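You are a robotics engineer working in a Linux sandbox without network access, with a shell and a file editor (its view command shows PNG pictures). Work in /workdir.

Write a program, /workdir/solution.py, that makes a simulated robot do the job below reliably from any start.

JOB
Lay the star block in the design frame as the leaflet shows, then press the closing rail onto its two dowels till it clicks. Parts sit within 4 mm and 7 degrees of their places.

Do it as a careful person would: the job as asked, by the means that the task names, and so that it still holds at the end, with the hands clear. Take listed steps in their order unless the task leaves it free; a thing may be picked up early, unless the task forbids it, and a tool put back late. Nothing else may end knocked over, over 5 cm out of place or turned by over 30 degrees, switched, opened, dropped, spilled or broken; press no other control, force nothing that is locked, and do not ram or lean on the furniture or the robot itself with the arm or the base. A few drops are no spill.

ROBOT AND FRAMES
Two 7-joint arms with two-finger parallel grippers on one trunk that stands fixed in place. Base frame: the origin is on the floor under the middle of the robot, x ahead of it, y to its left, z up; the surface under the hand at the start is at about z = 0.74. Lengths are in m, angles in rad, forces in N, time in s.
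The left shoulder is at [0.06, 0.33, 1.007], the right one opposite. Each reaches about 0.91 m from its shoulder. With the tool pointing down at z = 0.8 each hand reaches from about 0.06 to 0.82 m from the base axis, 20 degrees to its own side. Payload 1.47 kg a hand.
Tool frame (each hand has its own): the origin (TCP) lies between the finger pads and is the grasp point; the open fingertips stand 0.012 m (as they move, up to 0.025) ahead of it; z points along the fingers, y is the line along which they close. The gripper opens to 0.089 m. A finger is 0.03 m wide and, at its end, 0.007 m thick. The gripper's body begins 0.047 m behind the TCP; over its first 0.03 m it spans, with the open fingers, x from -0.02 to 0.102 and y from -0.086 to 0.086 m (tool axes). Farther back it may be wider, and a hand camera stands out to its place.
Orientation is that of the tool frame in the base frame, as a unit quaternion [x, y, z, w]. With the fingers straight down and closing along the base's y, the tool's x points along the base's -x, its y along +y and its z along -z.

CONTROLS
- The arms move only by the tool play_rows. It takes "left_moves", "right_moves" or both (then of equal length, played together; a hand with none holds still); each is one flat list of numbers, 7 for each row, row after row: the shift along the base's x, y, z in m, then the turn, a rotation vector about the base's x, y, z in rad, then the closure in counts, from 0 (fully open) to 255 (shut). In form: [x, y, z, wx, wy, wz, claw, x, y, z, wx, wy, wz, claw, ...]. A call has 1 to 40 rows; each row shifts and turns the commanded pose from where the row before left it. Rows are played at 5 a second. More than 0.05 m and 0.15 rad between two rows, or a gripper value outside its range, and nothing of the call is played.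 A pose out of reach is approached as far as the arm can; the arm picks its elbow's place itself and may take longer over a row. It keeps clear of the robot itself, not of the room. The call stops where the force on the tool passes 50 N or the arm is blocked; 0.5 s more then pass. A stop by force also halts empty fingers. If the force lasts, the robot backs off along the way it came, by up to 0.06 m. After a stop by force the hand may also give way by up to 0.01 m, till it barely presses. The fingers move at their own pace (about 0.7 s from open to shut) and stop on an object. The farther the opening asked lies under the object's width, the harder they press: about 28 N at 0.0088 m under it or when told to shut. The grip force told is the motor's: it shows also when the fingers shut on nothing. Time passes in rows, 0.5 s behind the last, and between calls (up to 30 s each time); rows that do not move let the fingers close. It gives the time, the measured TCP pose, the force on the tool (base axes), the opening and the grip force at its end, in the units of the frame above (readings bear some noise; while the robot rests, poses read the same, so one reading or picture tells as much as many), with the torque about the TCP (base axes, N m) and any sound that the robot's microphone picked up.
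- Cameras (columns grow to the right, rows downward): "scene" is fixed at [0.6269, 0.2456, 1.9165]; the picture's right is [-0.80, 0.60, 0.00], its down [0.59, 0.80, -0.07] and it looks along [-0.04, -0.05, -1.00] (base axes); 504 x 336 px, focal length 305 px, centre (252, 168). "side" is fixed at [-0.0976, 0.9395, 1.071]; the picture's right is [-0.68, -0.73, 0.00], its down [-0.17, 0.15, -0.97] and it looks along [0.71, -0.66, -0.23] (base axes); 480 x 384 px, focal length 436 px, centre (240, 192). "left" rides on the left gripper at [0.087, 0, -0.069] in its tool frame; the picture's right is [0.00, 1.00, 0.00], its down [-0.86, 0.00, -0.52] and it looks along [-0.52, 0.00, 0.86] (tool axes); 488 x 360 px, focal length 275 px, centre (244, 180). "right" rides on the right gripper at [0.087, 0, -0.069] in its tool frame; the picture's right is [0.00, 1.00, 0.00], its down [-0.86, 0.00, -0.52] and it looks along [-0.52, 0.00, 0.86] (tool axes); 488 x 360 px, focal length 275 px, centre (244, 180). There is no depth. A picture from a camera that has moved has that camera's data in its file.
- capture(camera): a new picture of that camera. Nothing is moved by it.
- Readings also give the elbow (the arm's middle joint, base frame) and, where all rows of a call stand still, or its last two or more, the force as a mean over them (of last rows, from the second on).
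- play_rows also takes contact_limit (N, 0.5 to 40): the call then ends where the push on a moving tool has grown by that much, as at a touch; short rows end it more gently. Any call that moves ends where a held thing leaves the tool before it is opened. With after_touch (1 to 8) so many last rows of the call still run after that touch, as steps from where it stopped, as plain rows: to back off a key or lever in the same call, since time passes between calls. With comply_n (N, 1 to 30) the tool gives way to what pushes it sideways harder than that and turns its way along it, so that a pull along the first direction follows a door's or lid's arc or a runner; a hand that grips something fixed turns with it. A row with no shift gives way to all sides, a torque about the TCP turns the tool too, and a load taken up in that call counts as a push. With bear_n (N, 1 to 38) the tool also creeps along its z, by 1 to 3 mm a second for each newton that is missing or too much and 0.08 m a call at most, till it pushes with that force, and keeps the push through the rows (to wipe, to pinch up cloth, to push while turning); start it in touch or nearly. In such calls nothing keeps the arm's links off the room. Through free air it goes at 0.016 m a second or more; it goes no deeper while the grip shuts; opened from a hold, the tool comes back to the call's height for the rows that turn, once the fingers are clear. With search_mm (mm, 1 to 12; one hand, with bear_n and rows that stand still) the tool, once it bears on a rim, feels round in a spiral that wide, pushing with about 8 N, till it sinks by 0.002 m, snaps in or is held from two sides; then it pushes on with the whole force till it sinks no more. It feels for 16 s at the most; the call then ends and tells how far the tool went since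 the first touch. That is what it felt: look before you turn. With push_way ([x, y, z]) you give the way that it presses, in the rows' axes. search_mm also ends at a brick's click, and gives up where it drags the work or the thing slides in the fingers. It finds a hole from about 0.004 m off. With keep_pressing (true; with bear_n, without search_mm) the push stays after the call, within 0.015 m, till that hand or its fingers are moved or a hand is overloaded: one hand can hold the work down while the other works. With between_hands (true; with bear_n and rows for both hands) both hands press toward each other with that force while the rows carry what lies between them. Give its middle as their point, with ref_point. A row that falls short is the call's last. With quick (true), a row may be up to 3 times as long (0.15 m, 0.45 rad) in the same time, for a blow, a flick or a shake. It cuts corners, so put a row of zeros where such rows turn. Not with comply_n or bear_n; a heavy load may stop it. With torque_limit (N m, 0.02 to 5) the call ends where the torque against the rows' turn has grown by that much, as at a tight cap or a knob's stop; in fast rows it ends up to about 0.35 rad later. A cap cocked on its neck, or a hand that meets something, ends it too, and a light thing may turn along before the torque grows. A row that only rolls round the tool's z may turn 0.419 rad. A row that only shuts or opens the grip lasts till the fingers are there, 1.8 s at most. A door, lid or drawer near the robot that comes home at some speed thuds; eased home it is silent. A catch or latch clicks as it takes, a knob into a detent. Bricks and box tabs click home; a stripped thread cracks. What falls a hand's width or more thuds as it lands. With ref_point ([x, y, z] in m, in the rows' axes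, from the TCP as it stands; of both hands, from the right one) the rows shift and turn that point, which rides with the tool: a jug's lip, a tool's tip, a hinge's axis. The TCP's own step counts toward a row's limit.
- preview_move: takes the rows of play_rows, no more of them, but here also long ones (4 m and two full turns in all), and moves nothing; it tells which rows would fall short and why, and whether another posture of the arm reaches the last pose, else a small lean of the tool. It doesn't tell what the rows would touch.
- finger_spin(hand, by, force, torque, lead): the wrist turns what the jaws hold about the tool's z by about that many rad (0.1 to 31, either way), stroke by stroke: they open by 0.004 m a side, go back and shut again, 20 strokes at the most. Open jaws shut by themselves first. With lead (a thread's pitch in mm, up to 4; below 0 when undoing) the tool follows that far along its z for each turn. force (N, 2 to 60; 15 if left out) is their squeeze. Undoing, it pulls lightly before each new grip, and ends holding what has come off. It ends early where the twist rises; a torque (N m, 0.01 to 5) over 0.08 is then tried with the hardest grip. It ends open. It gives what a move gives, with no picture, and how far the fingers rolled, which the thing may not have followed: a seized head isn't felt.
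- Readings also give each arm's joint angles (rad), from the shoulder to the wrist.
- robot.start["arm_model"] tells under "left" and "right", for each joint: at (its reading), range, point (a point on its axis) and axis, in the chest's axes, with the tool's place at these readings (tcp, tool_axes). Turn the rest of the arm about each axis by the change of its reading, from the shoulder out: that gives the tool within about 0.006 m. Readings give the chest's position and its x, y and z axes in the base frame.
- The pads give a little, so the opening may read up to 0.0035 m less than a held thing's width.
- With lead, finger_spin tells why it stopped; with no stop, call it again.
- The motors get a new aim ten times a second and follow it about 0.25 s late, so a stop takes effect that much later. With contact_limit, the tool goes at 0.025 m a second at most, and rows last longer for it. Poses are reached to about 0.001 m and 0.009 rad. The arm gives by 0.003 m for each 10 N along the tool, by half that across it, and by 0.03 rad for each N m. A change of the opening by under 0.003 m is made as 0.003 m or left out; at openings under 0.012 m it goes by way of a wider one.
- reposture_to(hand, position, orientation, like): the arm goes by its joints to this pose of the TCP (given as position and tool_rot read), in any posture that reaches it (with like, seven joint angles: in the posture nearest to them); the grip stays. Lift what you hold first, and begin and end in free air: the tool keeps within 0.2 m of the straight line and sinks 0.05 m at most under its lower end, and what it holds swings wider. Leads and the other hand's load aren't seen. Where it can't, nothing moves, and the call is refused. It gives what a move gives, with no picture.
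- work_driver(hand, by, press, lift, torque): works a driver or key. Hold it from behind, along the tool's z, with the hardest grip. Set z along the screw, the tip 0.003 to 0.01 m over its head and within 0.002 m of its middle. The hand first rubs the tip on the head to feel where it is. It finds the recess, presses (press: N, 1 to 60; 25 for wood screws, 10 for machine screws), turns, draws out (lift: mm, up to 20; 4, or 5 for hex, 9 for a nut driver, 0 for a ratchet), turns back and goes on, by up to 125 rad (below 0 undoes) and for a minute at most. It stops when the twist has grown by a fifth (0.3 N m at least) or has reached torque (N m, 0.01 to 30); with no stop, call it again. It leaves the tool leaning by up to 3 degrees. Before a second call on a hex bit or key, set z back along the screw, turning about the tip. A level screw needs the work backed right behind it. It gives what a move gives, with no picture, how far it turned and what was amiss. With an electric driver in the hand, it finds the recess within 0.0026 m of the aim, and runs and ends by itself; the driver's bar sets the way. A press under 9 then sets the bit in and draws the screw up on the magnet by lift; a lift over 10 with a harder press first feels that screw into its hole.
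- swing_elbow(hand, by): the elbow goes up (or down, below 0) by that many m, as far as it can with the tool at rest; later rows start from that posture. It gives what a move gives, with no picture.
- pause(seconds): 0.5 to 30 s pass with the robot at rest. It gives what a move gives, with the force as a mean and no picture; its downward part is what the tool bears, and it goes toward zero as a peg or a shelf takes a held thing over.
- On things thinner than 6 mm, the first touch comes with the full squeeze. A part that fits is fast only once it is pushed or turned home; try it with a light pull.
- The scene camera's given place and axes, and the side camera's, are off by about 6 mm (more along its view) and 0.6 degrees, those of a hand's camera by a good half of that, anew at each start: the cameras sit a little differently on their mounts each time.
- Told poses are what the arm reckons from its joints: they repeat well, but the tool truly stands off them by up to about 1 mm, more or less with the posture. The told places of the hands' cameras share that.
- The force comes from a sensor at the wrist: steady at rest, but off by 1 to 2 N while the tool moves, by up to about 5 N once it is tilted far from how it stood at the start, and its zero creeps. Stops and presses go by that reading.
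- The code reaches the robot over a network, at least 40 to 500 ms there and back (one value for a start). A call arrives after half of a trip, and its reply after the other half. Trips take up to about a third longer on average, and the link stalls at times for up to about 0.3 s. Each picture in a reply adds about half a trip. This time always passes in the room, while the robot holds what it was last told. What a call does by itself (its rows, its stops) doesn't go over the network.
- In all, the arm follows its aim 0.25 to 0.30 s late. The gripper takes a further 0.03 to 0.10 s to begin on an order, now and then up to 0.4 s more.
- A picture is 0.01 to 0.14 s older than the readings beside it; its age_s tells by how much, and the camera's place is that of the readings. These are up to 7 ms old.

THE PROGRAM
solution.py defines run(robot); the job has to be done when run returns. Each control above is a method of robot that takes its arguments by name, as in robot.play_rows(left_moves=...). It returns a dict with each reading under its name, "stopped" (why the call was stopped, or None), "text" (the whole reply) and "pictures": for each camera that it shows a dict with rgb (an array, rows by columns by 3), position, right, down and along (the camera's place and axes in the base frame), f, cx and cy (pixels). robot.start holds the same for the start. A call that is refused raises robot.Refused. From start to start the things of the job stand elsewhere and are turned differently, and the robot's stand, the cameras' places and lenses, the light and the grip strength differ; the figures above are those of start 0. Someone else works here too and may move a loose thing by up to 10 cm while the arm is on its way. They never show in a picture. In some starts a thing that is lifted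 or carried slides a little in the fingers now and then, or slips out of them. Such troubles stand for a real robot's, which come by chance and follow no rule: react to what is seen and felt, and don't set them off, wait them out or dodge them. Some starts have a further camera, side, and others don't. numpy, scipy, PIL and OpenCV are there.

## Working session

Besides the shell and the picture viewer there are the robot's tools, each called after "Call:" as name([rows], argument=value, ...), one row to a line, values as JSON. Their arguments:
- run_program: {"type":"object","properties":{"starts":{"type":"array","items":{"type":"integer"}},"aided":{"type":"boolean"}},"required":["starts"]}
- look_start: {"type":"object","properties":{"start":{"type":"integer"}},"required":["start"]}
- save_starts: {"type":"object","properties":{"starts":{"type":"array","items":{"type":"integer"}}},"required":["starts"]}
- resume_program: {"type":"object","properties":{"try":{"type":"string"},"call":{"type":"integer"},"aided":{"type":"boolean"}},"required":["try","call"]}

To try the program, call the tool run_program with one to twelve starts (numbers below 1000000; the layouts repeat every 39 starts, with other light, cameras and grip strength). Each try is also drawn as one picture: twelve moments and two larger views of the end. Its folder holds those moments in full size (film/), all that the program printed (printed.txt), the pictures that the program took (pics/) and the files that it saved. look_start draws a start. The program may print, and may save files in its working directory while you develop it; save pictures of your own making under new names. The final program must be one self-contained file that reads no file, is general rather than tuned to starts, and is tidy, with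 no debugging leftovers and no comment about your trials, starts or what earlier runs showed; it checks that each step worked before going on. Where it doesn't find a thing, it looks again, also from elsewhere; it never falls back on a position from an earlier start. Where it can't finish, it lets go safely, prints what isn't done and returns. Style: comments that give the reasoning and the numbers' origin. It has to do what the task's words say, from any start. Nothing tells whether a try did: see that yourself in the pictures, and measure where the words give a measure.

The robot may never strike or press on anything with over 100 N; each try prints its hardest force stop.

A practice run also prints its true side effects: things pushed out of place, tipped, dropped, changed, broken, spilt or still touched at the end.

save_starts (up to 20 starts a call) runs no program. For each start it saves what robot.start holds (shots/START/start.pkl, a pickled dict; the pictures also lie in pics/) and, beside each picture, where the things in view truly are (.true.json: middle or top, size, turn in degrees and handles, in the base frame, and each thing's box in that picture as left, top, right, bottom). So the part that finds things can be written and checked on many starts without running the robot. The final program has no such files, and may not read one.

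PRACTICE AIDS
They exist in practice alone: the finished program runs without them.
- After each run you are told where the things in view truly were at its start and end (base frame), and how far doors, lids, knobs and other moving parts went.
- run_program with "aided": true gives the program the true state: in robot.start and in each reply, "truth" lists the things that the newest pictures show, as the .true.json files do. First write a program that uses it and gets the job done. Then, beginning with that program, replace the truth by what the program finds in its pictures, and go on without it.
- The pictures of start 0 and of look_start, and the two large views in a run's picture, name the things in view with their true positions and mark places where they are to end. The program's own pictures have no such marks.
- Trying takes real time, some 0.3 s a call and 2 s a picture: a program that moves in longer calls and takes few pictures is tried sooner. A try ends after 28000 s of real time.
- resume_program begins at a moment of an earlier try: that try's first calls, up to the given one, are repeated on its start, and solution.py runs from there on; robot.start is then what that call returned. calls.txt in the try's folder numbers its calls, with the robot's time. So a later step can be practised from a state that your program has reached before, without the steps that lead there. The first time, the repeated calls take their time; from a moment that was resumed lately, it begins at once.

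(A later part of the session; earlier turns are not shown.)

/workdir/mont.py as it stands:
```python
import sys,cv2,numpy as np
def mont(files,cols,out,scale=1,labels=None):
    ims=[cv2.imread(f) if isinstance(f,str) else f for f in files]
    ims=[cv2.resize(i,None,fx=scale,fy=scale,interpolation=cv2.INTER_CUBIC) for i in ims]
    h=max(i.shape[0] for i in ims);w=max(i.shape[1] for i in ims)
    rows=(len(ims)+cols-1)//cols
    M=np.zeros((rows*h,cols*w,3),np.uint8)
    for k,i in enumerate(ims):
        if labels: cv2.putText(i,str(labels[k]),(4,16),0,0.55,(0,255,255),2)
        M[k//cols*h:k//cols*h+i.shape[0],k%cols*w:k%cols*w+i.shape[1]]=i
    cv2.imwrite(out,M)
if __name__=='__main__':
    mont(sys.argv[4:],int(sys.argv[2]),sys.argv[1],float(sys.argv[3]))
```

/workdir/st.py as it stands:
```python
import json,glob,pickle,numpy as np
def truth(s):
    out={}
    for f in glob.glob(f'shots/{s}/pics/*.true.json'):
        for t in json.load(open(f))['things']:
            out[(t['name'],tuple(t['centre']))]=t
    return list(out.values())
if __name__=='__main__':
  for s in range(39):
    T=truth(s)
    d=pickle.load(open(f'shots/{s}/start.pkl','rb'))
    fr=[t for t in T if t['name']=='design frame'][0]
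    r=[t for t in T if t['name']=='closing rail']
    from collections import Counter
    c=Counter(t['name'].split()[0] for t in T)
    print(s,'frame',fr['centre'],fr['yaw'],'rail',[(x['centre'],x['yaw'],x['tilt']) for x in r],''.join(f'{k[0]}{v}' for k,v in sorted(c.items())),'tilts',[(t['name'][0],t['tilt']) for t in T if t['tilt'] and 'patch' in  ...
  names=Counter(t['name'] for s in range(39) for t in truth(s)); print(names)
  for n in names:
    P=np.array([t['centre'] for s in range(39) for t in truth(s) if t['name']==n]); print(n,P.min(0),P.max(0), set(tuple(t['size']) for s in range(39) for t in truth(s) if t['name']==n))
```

View /workdir/v/b.png

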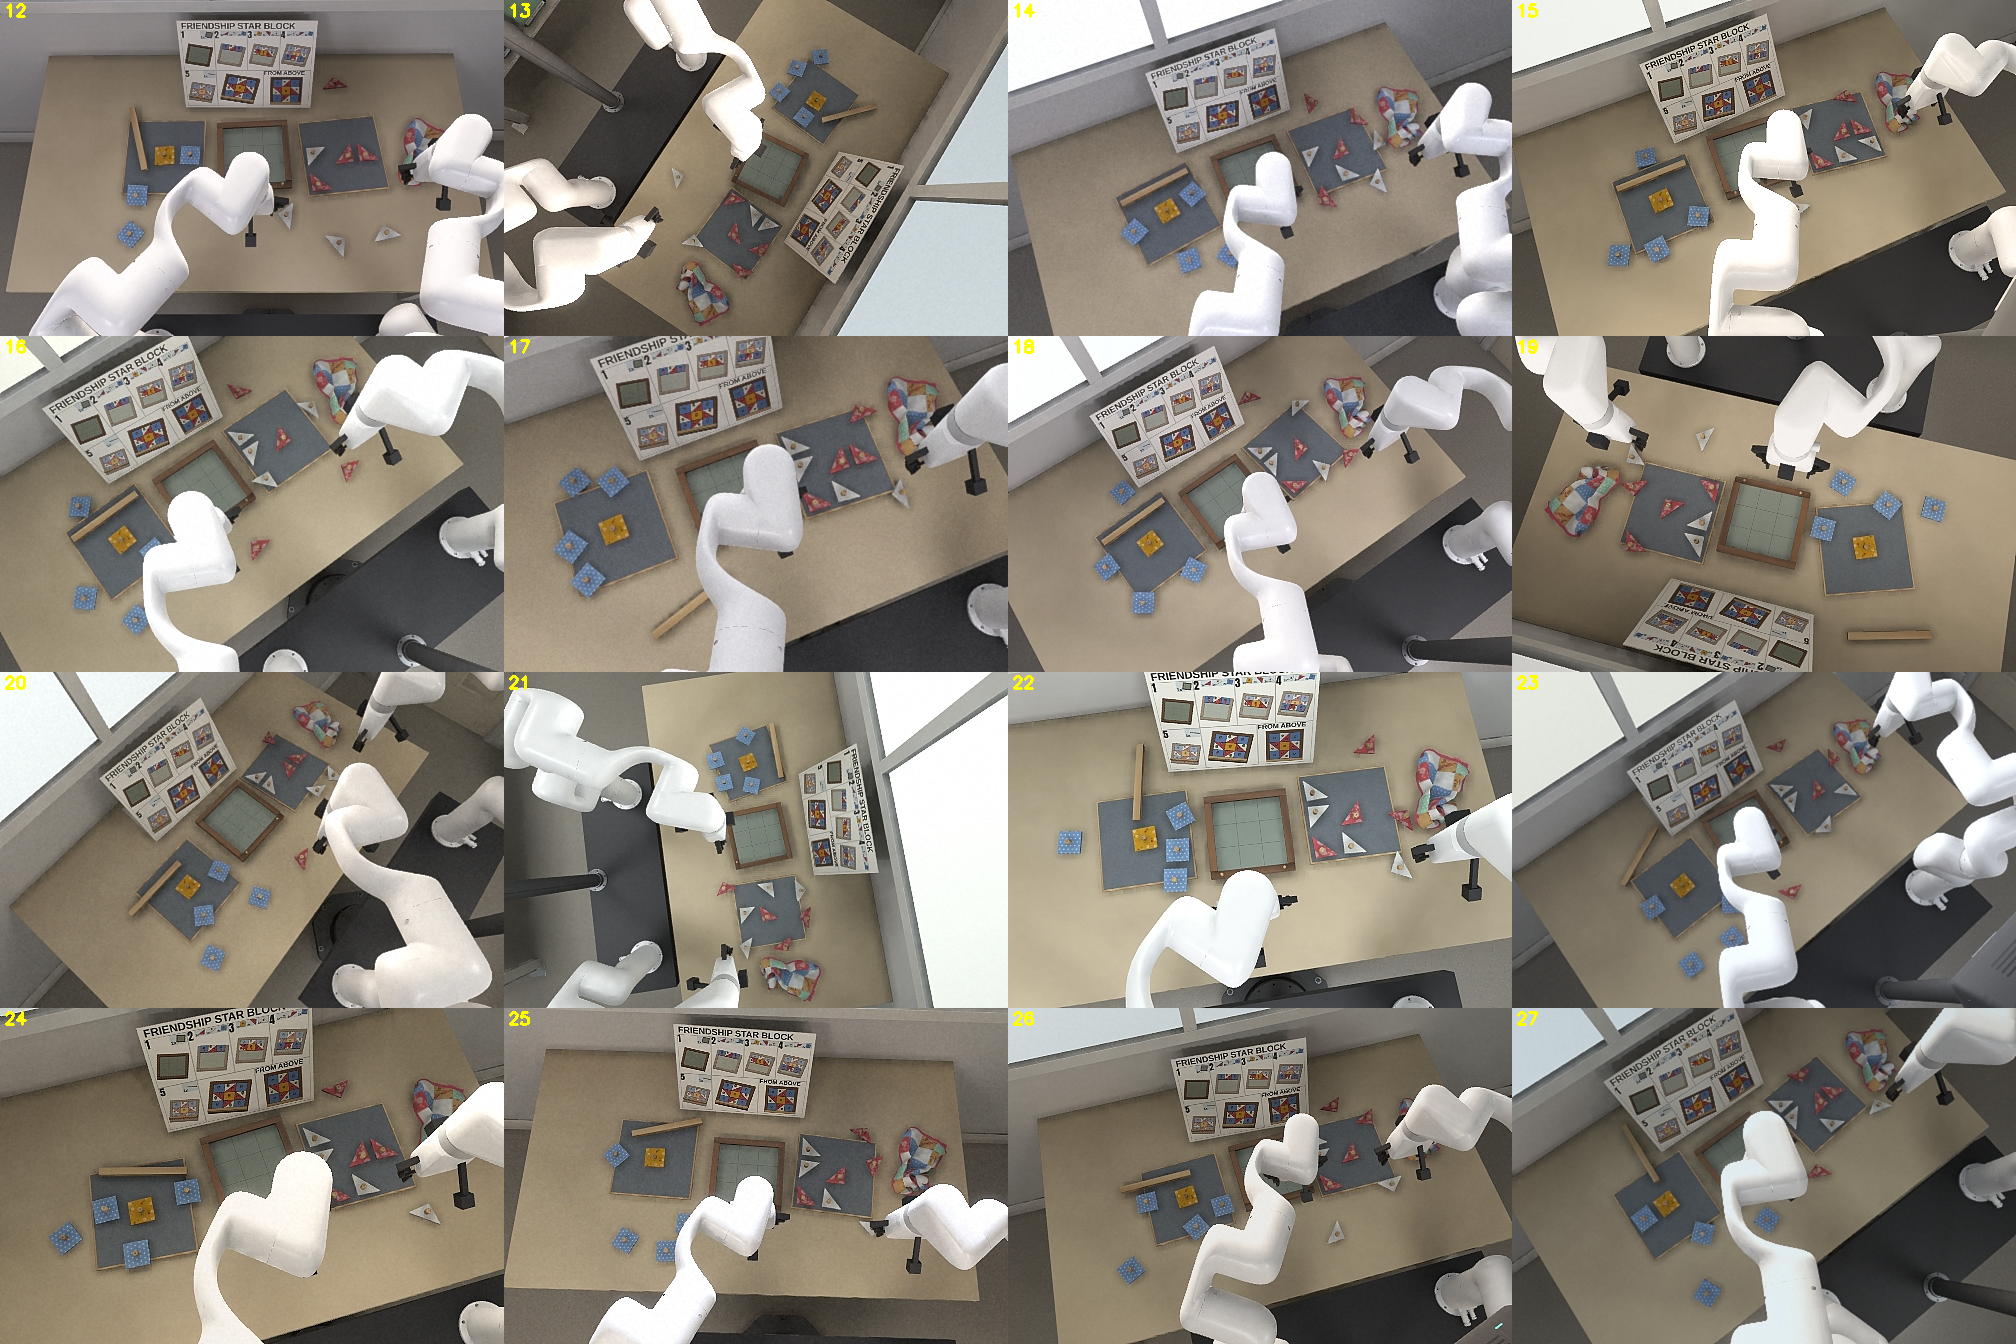

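```bash
cd /workdir; sed -i "s/x\['tilt'\]/x.get('tilt')/; s/t\['tilt'\])/t.get('tilt'))/; s/if t\['tilt'\] and/if t.get('tilt') and/; s/tuple(t\['size'\])/tuple(t.get('size',()))/;s/x\['yaw'\]/x.get('yaw')/" st.py; python3 st.py; python3 -c "
from st import *
for t in truth(2):
    if 'tilt' not in t: print(t)"
```

```text
0 frame [0.597, 0.209, 0.755] -92.0 rail [([0.84, 0.54, 0.748], 111.0, 0)] b4c1d1r4s1w4y1 tilts [('w', 22), ('r', 13)] True [0.425, 0.1825, 1.0168] [0.3746, -0.1145, 1.0912]
1 frame [0.572, 0.166, 0.755] -91.0 rail [([0.74, 0.496, 0.754], -133.0, 4)] b4c1d1r4s1w4y1 tilts [] True [0.4102, 0.2134, 1.034] [0.424, -0.1857, 1.0597]
2 frame [0.607, 0.019, 0.755] -90.0 rail [([0.724, 0.306, 0.748], -90.0, 0)] b4c1d1d1r4w4y1 tilts [('b', 10), ('w', 10)] True [0.3904, 0.0326, 1.0695] [0.4641, -0.4094, 1.0328]
3 frame [0.642, 0.069, 0.755] -92.0 rail [([0.604, 0.479, 0.756], -100.0, 0)] b4c1d1r4s1w4y1 tilts [('b', 8), ('b', 9)] True [0.4475, 0.1182, 1.0336] [0.3895, -0.2497, 1.0818]
4 frame [0.577, 0.152, 0.755] -90.0 rail [([0.697, 0.424, 0.756], -94.0, 0)] b4c1d1r4s1w4y1 tilts [('r', 15)] True [0.3623, 0.1471, 1.085] [0.4375, -0.1524, 1.0247]
5 frame [0.626, 0.055, 0.755] -93.0 rail [([0.791, 0.328, 0.748], 84.0, 0)] b4c1d1r4s1w4y1 tilts [] True [0.4544, 0.0873, 1.0203] [0.392, -0.2454, 1.0934]
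6 frame [0.581, 0.032, 0.755] -95.0 rail [([0.666, 0.366, 0.756], 85.0, 0)] b4c1d1r4s1w4y1 tilts [('w', 16), ('r', 10)] True [0.3839, 0.0786, 1.0587] [0.3792, -0.3758, 1.0685]
7 frame [0.585, 0.016, 0.755] -95.0 rail [([0.642, 0.375, 0.756], 81.0, 0)] b4c1d1d1r4w4y1 tilts [('w', 11)] True [0.4627, 0.0025, 1.0563] [0.455, -0.4802, 1.0513]
8 frame [0.576, 0.121, 0.755] -92.0 rail [([0.723, 0.432, 0.754], -82.0, 14)] b4c1d1d1r4w4y1 tilts [] True [0.4406, 0.1412, 1.0403] [0.4772, -0.335, 1.0173]
9 frame [0.577, 0.01, 0.755] -87.0 rail [([0.632, 0.418, 0.756], 85.0, 0)] b4c1d1d1r4w4y1 tilts [('w', 9), ('b', 11), ('b', 10)] True [0.3885, 0.0448, 1.0935] [0.444, -0.4624, 1.0539]
10 frame [0.535, 0.073, 0.755] -88.0 rail [([0.676, 0.355, 0.756], -90.0, 0)] b4c1d1r4s1w4y1 tilts [('b', 8)] True [0.3804, 0.0902, 1.0927] [0.3767, -0.268, 1.0679]
11 frame [0.54, 0.011, 0.755] -92.0 rail [([0.805, 0.373, 0.748], 77.0, 0)] b4c1d1l1r4w4y1 tilts [('w', 11)] True [0.5264, 0.0076, 0.9976] [0.4076, -0.3606, 1.093]
12 frame [0.652, 0.057, 0.755] -87.0 rail [([0.713, 0.436, 0.756], -164.0, 0)] b4c1d1d1r4w4y1 tilts [('b', 13)] True [0.387, 0.0603, 1.0598] [0.4702, -0.37, 1.0479]
13 frame [0.577, 0.112, 0.755] -84.0 rail [([0.727, 0.468, 0.756], -132.0, 6)] b4c1d1r4s1w4y1 tilts [('b', 6), ('b', 11), ('b', 9)] True [0.4857, 0.1049, 1.011] [0.3884, -0.2522, 1.0938]
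14 frame [0.645, 0.065, 0.755] -91.0 rail [([0.735, 0.378, 0.756], -83.0, 0)] b4c1d1r4s1w4y1 tilts [('r', 14), ('w', 15), ('w', 13)] True [0.4516, 0.1011, 0.9956] [0.4096, -0.3337, 1.0562]
15 frame [0.611, 0.171, 0.755] -93.0 rail [([0.672, 0.489, 0.756], -89.0, 0)] b4c1d1d1r4w4y1 tilts [('b', 10), ('b', 7)] True [0.439, 0.1468, 0.9987] [0.4622, -0.2835, 1.0146]
16 frame [0.632, 0.218, 0.755] -90.0 rail [([0.738, 0.51, 0.756], -88.0, 0)] b4c1d1r4s1w4y1 tilts [('b', 6), ('w', 11)] True [0.4566, 0.2768, 1.034] [0.4455, -0.1245, 1.058]
17 frame [0.576, 0.17, 0.755] -90.0 rail [([0.343, 0.361, 0.748], -73.0, 0)] b4c1d1r4s1w4y1 tilts [('b', 6), ('w', 26)] True [0.4405, 0.1417, 1.0001] [0.4135, -0.2097, 1.05]
18 frame [0.603, 0.206, 0.755] -88.0 rail [([0.715, 0.491, 0.756], -86.0, 0)] b4c1d1r4s1w4y1 tilts [('b', 9), ('b', 7), ('b', 9), ('r', 19)] True [0.4144, 0.2063, 1.044] [0.4191, -0.1963, 1.0281]
19 frame [0.55, 0.057, 0.755] -89.0 rail [([0.775, 0.472, 0.748], -75.0, 0)] b4c1d1r4s1w4y1 tilts [('w', 8), ('r', 10)] True [0.4531, 0.0941, 1.0268] [0.4822, -0.3045, 1.0242]
20 frame [0.685, 0.111, 0.755] -92.0 rail [([0.746, 0.486, 0.756], 89.0, 0)] b4c1d1r4s1w4y1 tilts [('w', 13), ('w', 9), ('r', 16)] True [0.3761, 0.1076, 1.0621] [0.4764, -0.2834, 0.9869]
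21 frame [0.571, 0.077, 0.755] -87.0 rail [([0.697, 0.415, 0.756], 91.0, 0)] b4c1d1r4s1w4y1 tilts [('r', 12), ('r', 14), ('r', 18), ('w', 15)] True [0.4519, 0.0989, 1.0528] [0.4235, -0.3191, 1.0334]
22 frame [0.608, 0.018, 0.755] -92.0 rail [([0.803, 0.308, 0.754], -7.0, 3)] b4c1d1r4s1w4y1 tilts [('w', 9), ('r', 13)] True [0.39, 0.0384, 1.0468] [0.4469, -0.3638, 1.0389]
23 frame [0.605, 0.018, 0.755] -98.0 rail [([0.768, 0.358, 0.748], 117.0, 0)] b4c1d1d1r4w4y1 tilts [('w', 14), ('r', 15), ('b', 7)] True [0.4519, 0.1018, 1.0087] [0.4834, -0.4316, 1.0794]
24 frame [0.604, 0.102, 0.755] -87.0 rail [([0.665, 0.387, 0.756], 75.0, 0)] b4c1d1r4s1w4y1 tilts [] True [0.378, 0.1029, 1.0626] [0.4162, -0.2024, 1.036]
25 frame [0.648, 0.165, 0.755] -92.0 rail [([0.802, 0.434, 0.756], 104.0, 0)] b4c1d1r4s1w4y1 tilts [('r', 10)] True [0.4411, 0.1398, 1.0228] [0.4154, -0.2042, 1.0943]
26 frame [0.59, 0.101, 0.755] -89.0 rail [([0.645, 0.475, 0.756], -89.0, 0)] b4c1d1r4s1w4y1 tilts [('w', 12)] True [0.4563, 0.0785, 1.0014] [0.4192, -0.1967, 1.0619]
27 frame [0.584, 0.24, 0.755] -89.0 rail [([0.802, 0.5, 0.753], -3.0, 3)] b4c1d1d1r4w4y1 tilts [('b', 8)] True [0.4617, 0.242, 1.0425] [0.424, -0.1858, 1.0246]
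28 frame [0.559, 0.218, 0.755] -91.0 rail [([0.57, 0.714, 0.748], 180.0, 0)] b4c1d1r4s1w4y1 tilts [('w', 16), ('b', 11)] True [0.3677, 0.1343, 1.0783] [0.4362, -0.153, 1.023]
29 frame [0.589, 0.116, 0.755] -90.0 rail [([0.743, 0.429, 0.754], 155.0, 3)] b4c1d1r4s1w4y1 tilts [('w', 12), ('b', 10), ('w', 16), ('b', 9)] True [0.4527, 0.0964, 1.0254] [0.4004, -0.2311, 1.0653]
30 frame [0.572, 0.22, 0.755] -91.0 rail [([0.821, 0.574, 0.748], 109.0, 0)] b4c1d1r4s1w4y1 tilts [] True [0.434, 0.1608, 1.0438] [0.4367, -0.1517, 1.0216]
31 frame [0.611, 0.119, 0.755] -84.0 rail [([0.754, 0.456, 0.756], -58.0, 0)] b4c1d1r4s1w4y1 tilts [('b', 9)] True [0.5159, 0.0912, 1.0168] [0.5734, -0.2763, 0.9986]
32 frame [0.636, 0.215, 0.755] -85.0 rail [([0.743, 0.52, 0.756], -88.0, 0)] b4c1d1r4s1w4y1 tilts [] True [0.4694, 0.2543, 0.9862] [0.366, -0.1407, 1.0925]
33 frame [0.621, 0.022, 0.755] -88.0 rail [([0.804, 0.329, 0.754], 137.0, 4)] b4c1d1r4s1w4y1 tilts [('b', 6), ('w', 12), ('w', 12)] True [0.4573, 0.0698, 1.0189] [0.4273, -0.3202, 1.0215]
34 frame [0.607, 0.215, 0.755] -84.0 rail [([0.731, 0.657, 0.756], 152.0, 0)] b4c1d1r4s1w4y1 tilts [('b', 6), ('b', 6)] True [0.4033, 0.2267, 1.0818] [0.4339, -0.1611, 1.0682]
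35 frame [0.593, 0.162, 0.755] -87.0 rail [([0.766, 0.486, 0.754], -25.0, 3)] b4c1d1r4s1w4y1 tilts [('b', 6)] True [0.421, 0.1922, 1.0627] [0.4098, -0.2155, 1.0832]
36 frame [0.605, 0.113, 0.755] -84.0 rail [([0.745, 0.418, 0.748], -98.0, 0)] b4c1d1r4s1w4y1 tilts [('r', 16)] True [0.4541, 0.0921, 1.0517] [0.414, -0.2074, 1.0934]
37 frame [0.603, 0.059, 0.755] -90.0 rail [([0.403, 0.325, 0.753], 5.0, 3)] b4c1d1r4s1w4y1 tilts [] True [0.3842, 0.0759, 1.0901] [0.4004, -0.2321, 1.0912]
38 frame [0.658, 0.127, 0.755] -82.0 rail [([0.826, 0.429, 0.754], -13.0, 3)] b4c1d1r4w4y1 tilts [('w', 10), ('r', 17)] True [0.3788, 0.0991, 1.0623] [0.3891, -0.2506, 1.0937]
Counter({'blue square patch': 156, 'red triangle patch': 156, 'white triangle patch': 156, 'design frame': 39, 'yellow square patch': 39, 'closing rail': 39, 'star block triangle parts board': 27, 'doll quilt': 8, 'star block square parts board': 2, 'leaflet': 1})
design frame [0.535 0.01  0.755] [0.685 0.24  0.755] {(0.232, 0.232, 0.031)}
yellow square patch [0.546 0.305 0.759] [0.697 0.529 0.759] {(0.062, 0.062, 0.023)}
blue square patch [ 0.27  -0.054  0.751] [0.827 0.713 0.759] {(0.062, 0.062, 0.023)}
red triangle patch [ 0.346 -0.415  0.751] [0.91  0.183 0.761] {(0.06, 0.06, 0.023)}
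white triangle patch [ 0.278 -0.423  0.751] [0.759 0.096 0.762] {(0.06, 0.06, 0.023)}
closing rail [0.343 0.306 0.748] [0.84  0.714 0.756] {(0.232, 0.02, 0.016)}
star block triangle parts board [ 0.559 -0.269  0.744] [ 0.681 -0.065  0.744] {(0.26, 0.26, 0.008)}
doll quilt [ 0.591 -0.532  0.759] [ 0.641 -0.332  0.759] {()}
star block square parts board [0.636 0.355 0.744] [0.653 0.517 0.744] {(0.26, 0.26, 0.008)}
leaflet [ 0.857 -0.017  0.873] [ 0.857 -0.017  0.873] {(0.42, 0.193, 0.265)}
{'name': 'doll quilt', 'centre': [0.591, -0.532, 0.759], 'corners': [[0.519, -0.575, 0.747], [0.675, -0.647, 0.741], [0.729, -0.518, 0.741], [0.522, -0.453, 0.747]], 'top_z': 0.81, 'own_corners': [[0.567, -0.574, 0.741], [0.502, -0.521, 0.741], [0.723, -0.532, 0.741], [0.675, -0.647, 0.741]], 'lies_open': 0.26}
```

```bash
cd /workdir; cat > solution.py <<'E'
import numpy as np, time, cv2
from scipy.spatial.transform import Rotation as Rot
DOWN=Rot.from_quat([0,1,0,0])
def run(robot):
    st=robot.start
    T=st['truth']
    print(type(T)); print(T if not isinstance(T,dict) else T.keys())
    cur={h:(np.array(st[h+'_position']),Rot.from_quat(st[h+'_tool_rot'])) for h in('left','right')}
    def move(h,p,R,claw=0):
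        p0,R0=cur[h]; p=np.array(p,float)
        w=(R*R0.inv()).as_rotvec(); d=p-p0
        n=int(max(1,np.ceil(np.linalg.norm(d)/0.04),np.ceil(np.linalg.norm(w)/0.14)))
        t=time.time()
        r=robot.play_rows(**{h+'_moves':list(map(float,(list(d/n)+list(w/n)+[claw])*n))})
        print(h,'to',p,'->',r[h+'_position'],r['stopped'],list(r['pictures']),time.time()-t)
        cur[h]=(p,R); return r
    def cap(c):
        t=time.time()
        r=robot.capture(camera=c); print('cap',time.time()-t,list(r['pictures'])); return r
    things=T if isinstance(T,list) else T['things']
    f=np.array([t for t in things if t['name']=='design frame'][0]['centre'])
    def look(h,cam,tilt,yaw=0):
        R=Rot.from_euler('z',yaw,degrees=True)*Rot.from_euler('y',-tilt,degrees=True)*DOWN
        p=np.array(cam)-R.apply([0.087,0,-0.069])
        r=move(h,p,R); print(r['text']); return cap(h)
    r=look('left',[f[0]+0.0,f[1]-0.03,1.10],15)
    print(r['text'])
    look('left',[f[0]+0.1,f[1]+0.07,1.08],15)
    look('left',[f[0]+0.1,f[1]-0.13,1.08],15)
    look('left',[f[0]+0.08,f[1]-0.16,0.97],10)
    look('left',[f[0]+0.08,f[1]-0.02,0.97],10)
    look('left',[f[0]+0.08,f[1]+0.10,0.97],10)
    look('left',[f[0]-0.05,f[1],1.0],-20)
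    look('left',[f[0]-0.2,f[1],0.92],0)
    look('left',[f[0]-0.2,f[1]+0.09,0.88],0)
    look('left',[f[0]-0.2,f[1]+0.09,0.95],0)
    q=np.array([t for t in things if t['name']=='yellow square patch'][0]['centre'])
    look('left',[q[0]-0.087,q[1],0.95],0)
    look('left',[q[0]-0.087,q[1],0.88],0)
    look('left',[q[0]-0.087,q[1],0.95],0)
    q=np.array([t for t in things if t['name']=='closing rail'][0]['centre'])
    look('left',[q[0]-0.15,q[1],0.95],0)
    q=np.array([t for t in things if t['name']=='red triangle patch'][1]['centre'])
    look('right',[q[0]-0.087,q[1],0.95],0)
    look('right',[q[0]-0.087,q[1],0.88],0)
E
```

```text
(no output)
```

Call:
run_program(starts=[0], aided=true)

```text
start 0: the program ran to its end; ended at 29 s after 32 calls; force stops 0; side effects: none; picture: runs/003_start0/film.png
truly, at the start (base frame, m): design frame middle [0.597, 0.209, 0.755], turned -92.0 degrees; yellow square patch middle [0.639, 0.514, 0.759], turned -86.0 degrees; blue square patch middle [0.453, 0.424, 0.751], turned -15.0 degrees; red triangle patch middle [0.428, 0.02, 0.752], turned 134.0 degrees; white triangle patch middle [0.558, -0.087, 0.759], turned -94.0 degrees; blue square patch middle [0.639, 0.612, 0.759], turned 90.0 degrees; red triangle patch middle [0.641, -0.091, 0.759], turned 2.0 degrees; white triangle patch middle [0.484, -0.231, 0.751], turned 126.0 degrees; blue square patch middle [0.347, 0.484, 0.751], turned 122.0 degrees; red triangle patch middle [0.639, -0.171, 0.759], turned -93.0 degrees; white triangle patch middle [0.645, -0.006, 0.759], turned 177.0 degrees; blue square patch middle [0.661, 0.411, 0.759], turned 43.0 degrees; red triangle patch middle [0.769, -0.17, 0.76], turned -153.0 degrees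; white triangle patch middle [0.746, -0.018, 0.759], turned 139.0 degrees; closing rail middle [0.84, 0.54, 0.748], turned 111.0 degrees; star block triangle parts board middle [0.642, -0.09, 0.744], turned -91.0 degrees
truly, at the end (base frame, m): design frame middle [0.597, 0.209, 0.755], turned -92.0 degrees; yellow square patch middle [0.639, 0.514, 0.759], turned -86.0 degrees; blue square patch middle [0.453, 0.424, 0.751], turned -15.0 degrees; red triangle patch middle [0.428, 0.02, 0.752], turned 134.0 degrees; white triangle patch middle [0.558, -0.087, 0.759], turned -94.0 degrees; blue square patch middle [0.639, 0.612, 0.759], turned 90.0 degrees; red triangle patch middle [0.641, -0.091, 0.759], turned 2.0 degrees; white triangle patch middle [0.484, -0.231, 0.751], turned 126.0 degrees; blue square patch middle [0.347, 0.484, 0.751], turned 122.0 degrees; red triangle patch middle [0.639, -0.171, 0.759], turned -93.0 degrees; white triangle patch middle [0.645, -0.006, 0.759], turned 177.0 degrees; blue square patch middle [0.661, 0.411, 0.759], turned 43.0 degrees; red triangle patch middle [0.769, -0.17, 0.76], turned -153.0 degrees; white triangle patch middle [0.746, -0.018, 0.759], turned 139.0 degrees; closing rail middle [0.84, 0.54, 0.748], turned 111.0 degrees; star block triangle parts board middle [0.642, -0.09, 0.744], turned -91.0 degrees
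-1.585, 1.85, -3.065]
left_elbow: [0.19, 0.5972, 1.0342]
left hand out of reach, approached as far as the arm can: row 1 (row 1: joint 7 at its end (1 is at the shoulder); short by 0.034 m and 0.0 rad)
right_position: [0.3747, -0.1145, 1.0912]
right_tool_rot: [-0.003, 1.0, -0.001, 0.002]
right_ft_force: [0.0, 0.3, -0.2]
right_torque: [-0.04, 0.01, 0.0]
right_width: 0.0888
right_grip_force: 0.1
right_joint angles: [0.833, -0.333, -0.188, 2.014, -0.066, 1.454, -2.484]
right_elbow: [0.036, -0.3708, 1.301]
left joints allow a turn about the tool's z of: [0.0, -6.109]
chest position: [0.0001, -0.0001, 1.0071]
chest axes: [[1.0, 0.0, 0.0], [0.0, 1.0, 0.0], [0.0, 0.0, 1.0]]
cap 0.2591686248779297 ['left']
right to [ 0.641 -0.091  0.881] -> [0.6414, -0.0904, 0.8819] None [] 1.374466896057129
t: 26.9
left_position: [0.6005, 0.642, 0.8807]
left_tool_rot: [0.0, 1.0, -0.002, 0.001]
left_ft_force: [0.1, 0.0, 0.2]
left_torque: [0.0, 0.01, 0.0]
left_width: 0.0888
left_grip_force: 0.1
left_joint angles: [-1.288, 1.529, 1.85, 1.361, -1.585, 1.85, -3.065]
left_elbow: [0.1899, 0.5959, 1.0341]
right_position: [0.6414, -0.0904, 0.8819]
right_tool_rot: [0.002, 1.0, 0.002, -0.001]
right_ft_force: [-0.3, 0.3, -0.1]
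right_torque: [-0.05, -0.03, 0.0]
right_width: 0.0888
right_grip_force: 0.1
right_joint angles: [0.607, 0.639, -0.297, 1.421, 0.201, 1.112, -2.862]
right_elbow: [0.2449, -0.2198, 1.2121]
right joints allow a turn about the tool's z of: [6.283, -0.349]
chest position: [0.0001, -0.0001, 1.0071]
chest axes: [[1.0, 0.0, 0.0], [0.0, 1.0, 0.0], [0.0, 0.0, 1.0]]
cap 0.3832063674926758 ['right']
right to [ 0.641 -0.091  0.811] -> [0.6418, -0.0913, 0.8114] None [] 0.8528652191162109
t: 29.1
left_position: [0.6005, 0.642, 0.8807]
left_tool_rot: [0.0, 1.0, -0.002, 0.001]
left_ft_force: [0.3, -0.1, 0.2]
left_torque: [0.01, 0.03, 0.01]
left_width: 0.0888
left_grip_force: 0.1
left_joint angles: [-1.288, 1.529, 1.85, 1.361, -1.585, 1.85, -3.065]
left_elbow: [0.1899, 0.5959, 1.0341]
right_position: [0.6418, -0.0913, 0.8114]
right_tool_rot: [0.001, 1.0, -0.001, -0.001]
right_ft_force: [-0.3, 0.2, -0.4]
right_torque: [-0.02, -0.03, -0.01]
right_width: 0.0888
right_grip_force: 0.2
right_joint angles: [0.586, 0.724, -0.26, 1.485, 0.209, 0.963, -2.869]
right_elbow: [0.261, -0.213, 1.1929]
right joints allow a turn about the tool's z of: [6.283, -0.698]
chest position: [0.0001, -0.0001, 1.0071]
chest axes: [[1.0, 0.0, 0.0], [0.0, 1.0, 0.0], [0.0, 0.0, 1.0]]
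cap 0.3133721351623535 ['right']
```

```bash
cd /workdir; ls runs/003_start0 runs/003_start0/pics; grep -E "^(left|right) to|out of reach|joint angles|allow" runs/003_start0/printed.txt | grep -v "^right_joint" | cut -c1-200; head -c 1500 runs/003_start0/printed.txt; python3 mont.py v/a.png 2 2 $(ls runs/003_start0/pics/*left.png | sed -n 2,7p)
```

```text
runs/003_start0:
calls.txt
film
film.png
pics
printed.txt
solution.py

runs/003_start0/pics:
000_left.json
000_left.png
000_right.json
000_right.png
000_scene.json
000_scene.png
000_side.json
000_side.png
002_left.json
002_left.png
004_left.json
004_left.png
007_left.json
007_left.png
009_left.json
009_left.png
011_left.json
011_left.png
014_left.json
014_left.png
016_left.json
016_left.png
018_left.json
018_left.png
021_left.json
021_left.png
023_left.json
023_left.png
025_left.json
025_left.png
028_left.json
028_left.png
030_left.json
030_left.png
032_left.json
032_left.png
035_right.json
035_right.png
037_right.json
037_right.png
left to [0.69889406 0.179      1.05586837] -> [0.6989, 0.1791, 1.0557] None [] 0.9475278854370117
left_joint angles: [0.483, 0.452, -0.321, 1.285, 0.091, 1.171, -2.957]
left joints allow a turn about the tool's z of: [0.175, -6.283]
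left to [0.79889406 0.279      1.03586837] -> [0.7941, 0.2758, 1.0379] None [] 0.825228214263916
left_joint angles: [0.084, 1.011, -0.017, 0.379, -0.003, 1.491, -3.065]
left hand out of reach, approached as far as the arm can: row 4 (row 4: joint 7 at its end (1 is at the shoulder); short by 0.006 m and 0.0 rad)
left joints allow a turn about the tool's z of: [0.0, -6.109]
left to [0.79889406 0.079      1.03586837] -> [0.7928, 0.2524, 1.0353] None [] 0.6338808536529541
left_joint angles: [0.12, 1.018, -0.023, 0.374, -0.01, 1.491, -3.032]
left hand out of reach, approached as far as the arm can: row 1 (row 1: joint 7 at its end (1 is at the shoulder); short by 0.011 m and 0.0 rad)
left joints allow a turn about the tool's z of: [0.0, -6.109]
left to [0.77466    0.049      0.91715566] -> [0.7684, 0.223, 0.9173] None [] 0.8059253692626953
left_joint angles: [0.157, 0.813, 0.002, 1.045, -0.035, 1.11, -2.969]
left joints allow a turn about the tool's z of: [0.175, -6.283]
left to [0.77466    0.189      0.91715566] -> [0.7691, 0.3637, 0.9181] None [] 0.7428979873657227
left_joint angles: [-0.26, 0.801, 0.36, 1.107, -0.284, 1.101, -3.06]
left joints allow a turn about the tool's z of: [0.0, -6.283]
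left to [0.77466    0.309      0.91715566] -> [0.7686, 0.482, 0.9179] None [] 0.6734395027160645
left_joint angles: [-0.656, 1.066, 1.0, 0.92, -0.845, 1.309, -3.06]
left joints allow a turn about the tool's z of: [0.0, -6.283]
left to [0.60515387 0.209      0.90540546] -> [0.5992, 0.3829, 0.9059] None [] 0.8514976501464844
left_joint angles: [-0.745, 0.86, 1.056, 1.333, -0.639, 1.688, -2.843]
left joints allow a turn about the tool's z of: [0.349, -6.283]
left to [0.484 0.209 0.851] -> [0.4777, 0.3826, 0.851] None [] 0.7686188220977783
left_joint angles: [-1.634, 0.513, 1.552, 2.349, -0.677, 0.902, -2.766]
left joints allow a turn about the tool's z of: [0.524, -6.283]
left to [0.484 0.299 0.811] -> [0.4778, 0.473, 0.8105] None [] 0.6784307956695557
left_joint angles: [-1.604, 0.604, 1.304, 2.286, -0.806, 0.859, -2.901]
left joints allow a turn about the tool's z of: [0.349, -6.283]
left to [0.484 0.299 0.881] -> [0.4776, 0.4724, 0.8808] None [] 0.5507302284240723
left_joint angles: [-1.798, 0.656, 1.6, 2.234, -0.768, 1.073, -2.906]
left joints allow a turn about the tool's z of: [0.349, -6.283]
left to [0.639 0.514 0.881] -> [0.5991, 0.6419, 0.8798] None [] 1.0148155689239502
left_joint angles: [-1.3, 1.503, 1.815, 1.365, -1.546, 1.822, -3.063]
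left hand out of reach, approached as far as the arm can: row 6 (row 6: joint 7 at its end (1 is at the shoulder); short by 0.019 m and 0.0 rad)
left joints allow a turn about the tool's z of: [0.0, -6.109]
left to [0.639 0.514 0.811] -> [0.5997, 0.6417, 0.8112] None [] 0.5750658512115479
left_joint angles: [-1.332, 1.599, 1.737, 1.429, -1.62, 1.73, -3.053]
left joints allow a turn about the tool's z of: [0.0, -6.109]
left to [0.639 0.514 0.881] -> [0.5988, 0.6419, 0.8803] None [] 0.5246405601501465
left_joint angles: [-1.302, 1.501, 1.815, 1.368, -1.546, 1.822, -3.063]
left joints allow a turn about the tool's z of: [0.0, -6.109]
left to [0.777 0.54  0.881] -> [0.6004, 0.6421, 0.8814] None [] 0.43528294563293457
left_joint angles: [-1.288, 1.529, 1.852, 1.361, -1.585, 1.85, -3.065]
left hand out of reach, approached as far as the arm can: row 1 (row 1: joint 7 at its end (1 is at the shoulder); short by 0.034 m and 0.0 rad)
left joints allow a turn about the tool's z of: [0.0, -6.109]
right to [ 0.641 -0.091  0.881] -> [0.6414, -0.0904, 0.8819] None [] 1.374466896057129
left_joint angles: [-1.288, 1.529, 1.85, 1.361, -1.585, 1.85, -3.065]
right joints allow a turn about the tool's z of: [6.283, -0.349]
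right to [ 0.641 -0.091  0.811] -> [0.6418, -0.0913, 0.8114] None [] 0.8528652191162109
left_joint angles: [-1.288, 1.529, 1.85, 1.361, -1.585, 1.85, -3.065]
right joints allow a turn about the tool's z of: [6.283, -0.698]
<class 'list'>
[{'name': 'design frame', 'centre': [0.597, 0.209, 0.755], 'size': [0.232, 0.232, 0.031], 'yaw': -92.0, 'tilt': 0, 'foot_top_z': [0.74, 0.771]}, {'name': 'yellow square patch', 'centre': [0.639, 0.514, 0.759], 'size': [0.062, 0.062, 0.023], 'yaw': -86.0, 'tilt': 0, 'foot_top_z': [0.748, 0.771]}, {'name': 'blue square patch', 'centre': [0.453, 0.424, 0.751], 'size': [0.062, 0.062, 0.023], 'yaw': -15.0, 'tilt': 0, 'foot_top_z': [0.74, 0.763]}, {'name': 'red triangle patch', 'centre': [0.428, 0.02, 0.752], 'size': [0.06, 0.06, 0.023], 'yaw': 134.0, 'tilt': 0, 'foot_top_z': [0.74, 0.763]}, {'name': 'white triangle patch', 'centre': [0.558, -0.087, 0.759], 'size': [0.06, 0.06, 0.023], 'yaw': -94.0, 'tilt': 0, 'foot_top_z': [0.748, 0.771]}, {'name': 'blue square patch', 'centre': [0.639, 0.612, 0.759], 'size': [0.062, 0.062, 0.023], 'yaw': 90.0, 'tilt': 0, 'foot_top_z': [0.748, 0.771]}, {'name': 'red triangle patch', 'centre': [0.641, -0.091, 0.759], 'size': [0.06, 0.06, 0.023], 'yaw': 2.0, 'tilt': 0, 'foot_top_z': [0.748, 0.771]}, {'name': 'white triangle patch', 'centre': [0.484, -0.231, 0.751], 'size': [0.06, 0.06, 0.023], 'yaw': 126.0, 'tilt': 22, 'foot_top_z': [0.725, 0.777]}, {'name': 'blue square patch', 'centre': [0.347, 0.484, 0.751], 'size': [0.062, 0.062, 0.023], 'yaw': 122.0, 'tilt': 0, 'foot_top_z': [0.74, 0.763]}, {'name': 'red triangle patch', 'centre': [0.639, -0.171, 0.759], 'size': [0.06, 0.06, 0.023], 'yaw': -93.0, 'tilt': 0, 'foot_top_z': [0.748, 
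```

View /workdir/v/a.png

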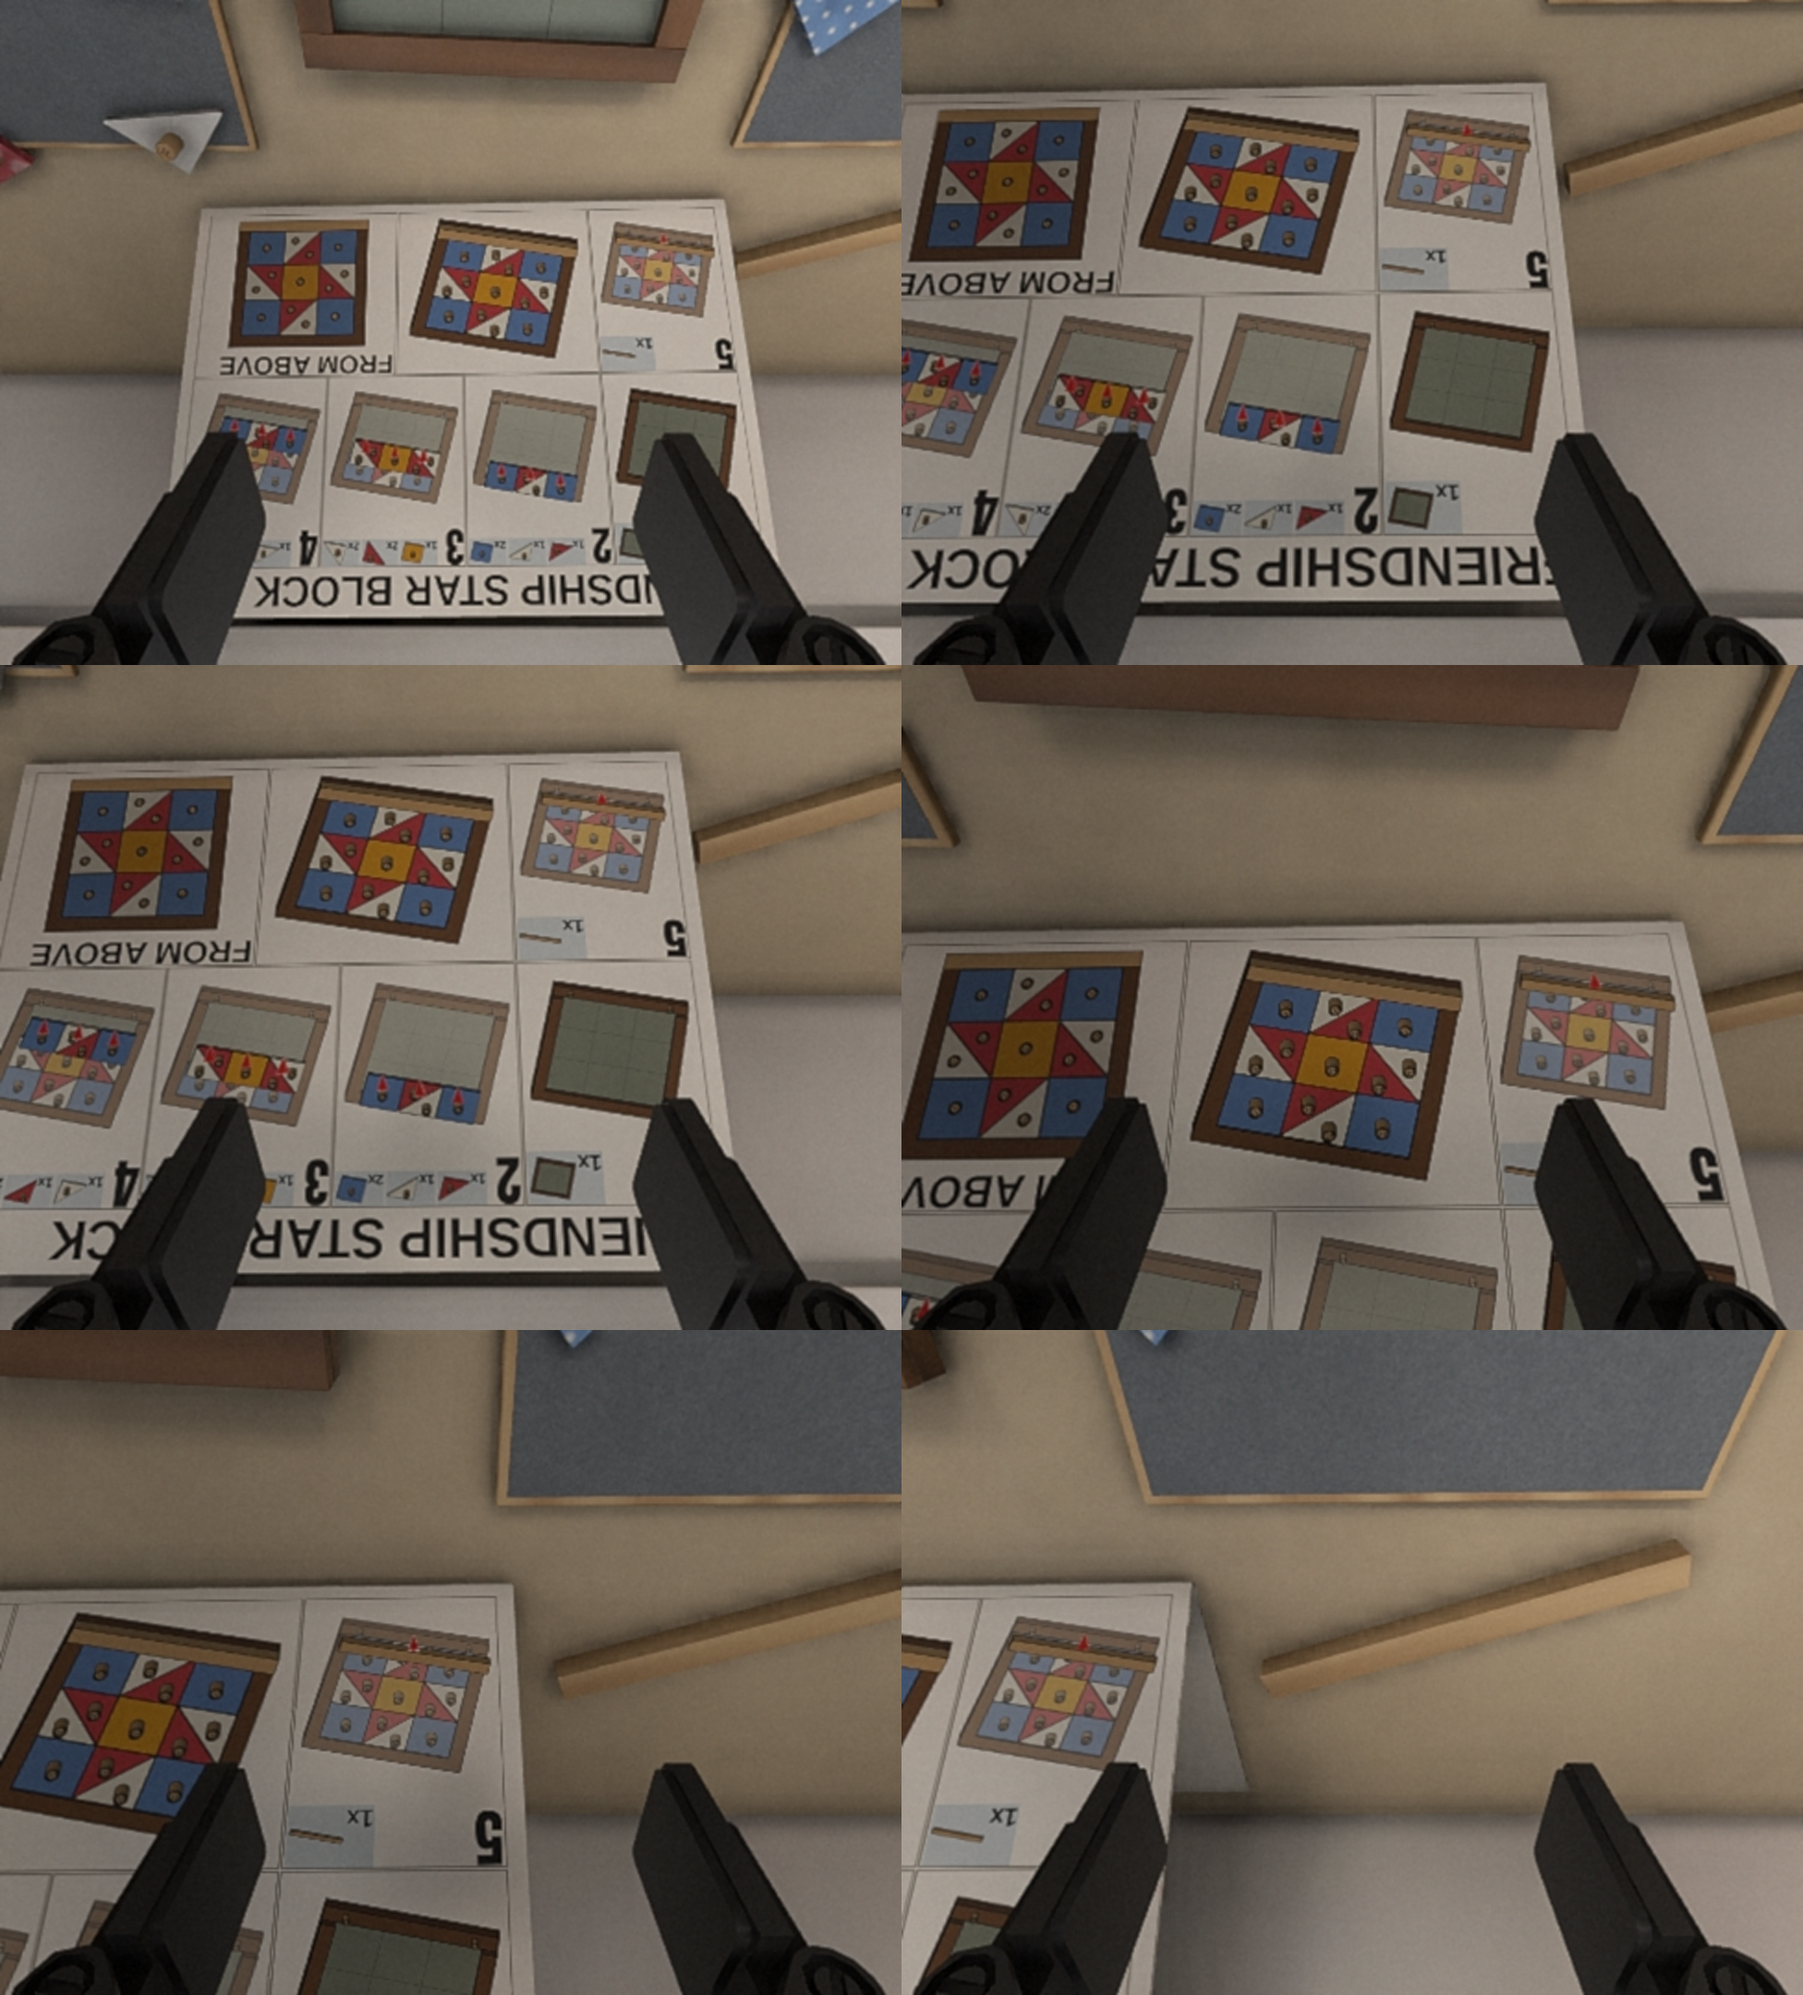

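```bash
cd /workdir; P=runs/003_start0/pics; python3 mont.py v/a.png 3 1.35 $P/016_left.png $P/018_left.png $P/021_left.png $P/025_left.png $P/035_right.png $P/037_right.png
python3 - <<'E'
import cv2,numpy as np
a=cv2.imread('runs/003_start0/pics/007_left.png')[::-1,::-1]
b=cv2.resize(a[10:320,100:488],None,fx=4,fy=4,interpolation=cv2.INTER_CUBIC)
cv2.imwrite('v/b.png',np.clip(b*1.4,0,255).astype(np.uint8))
E
```

```text
(no output)
```

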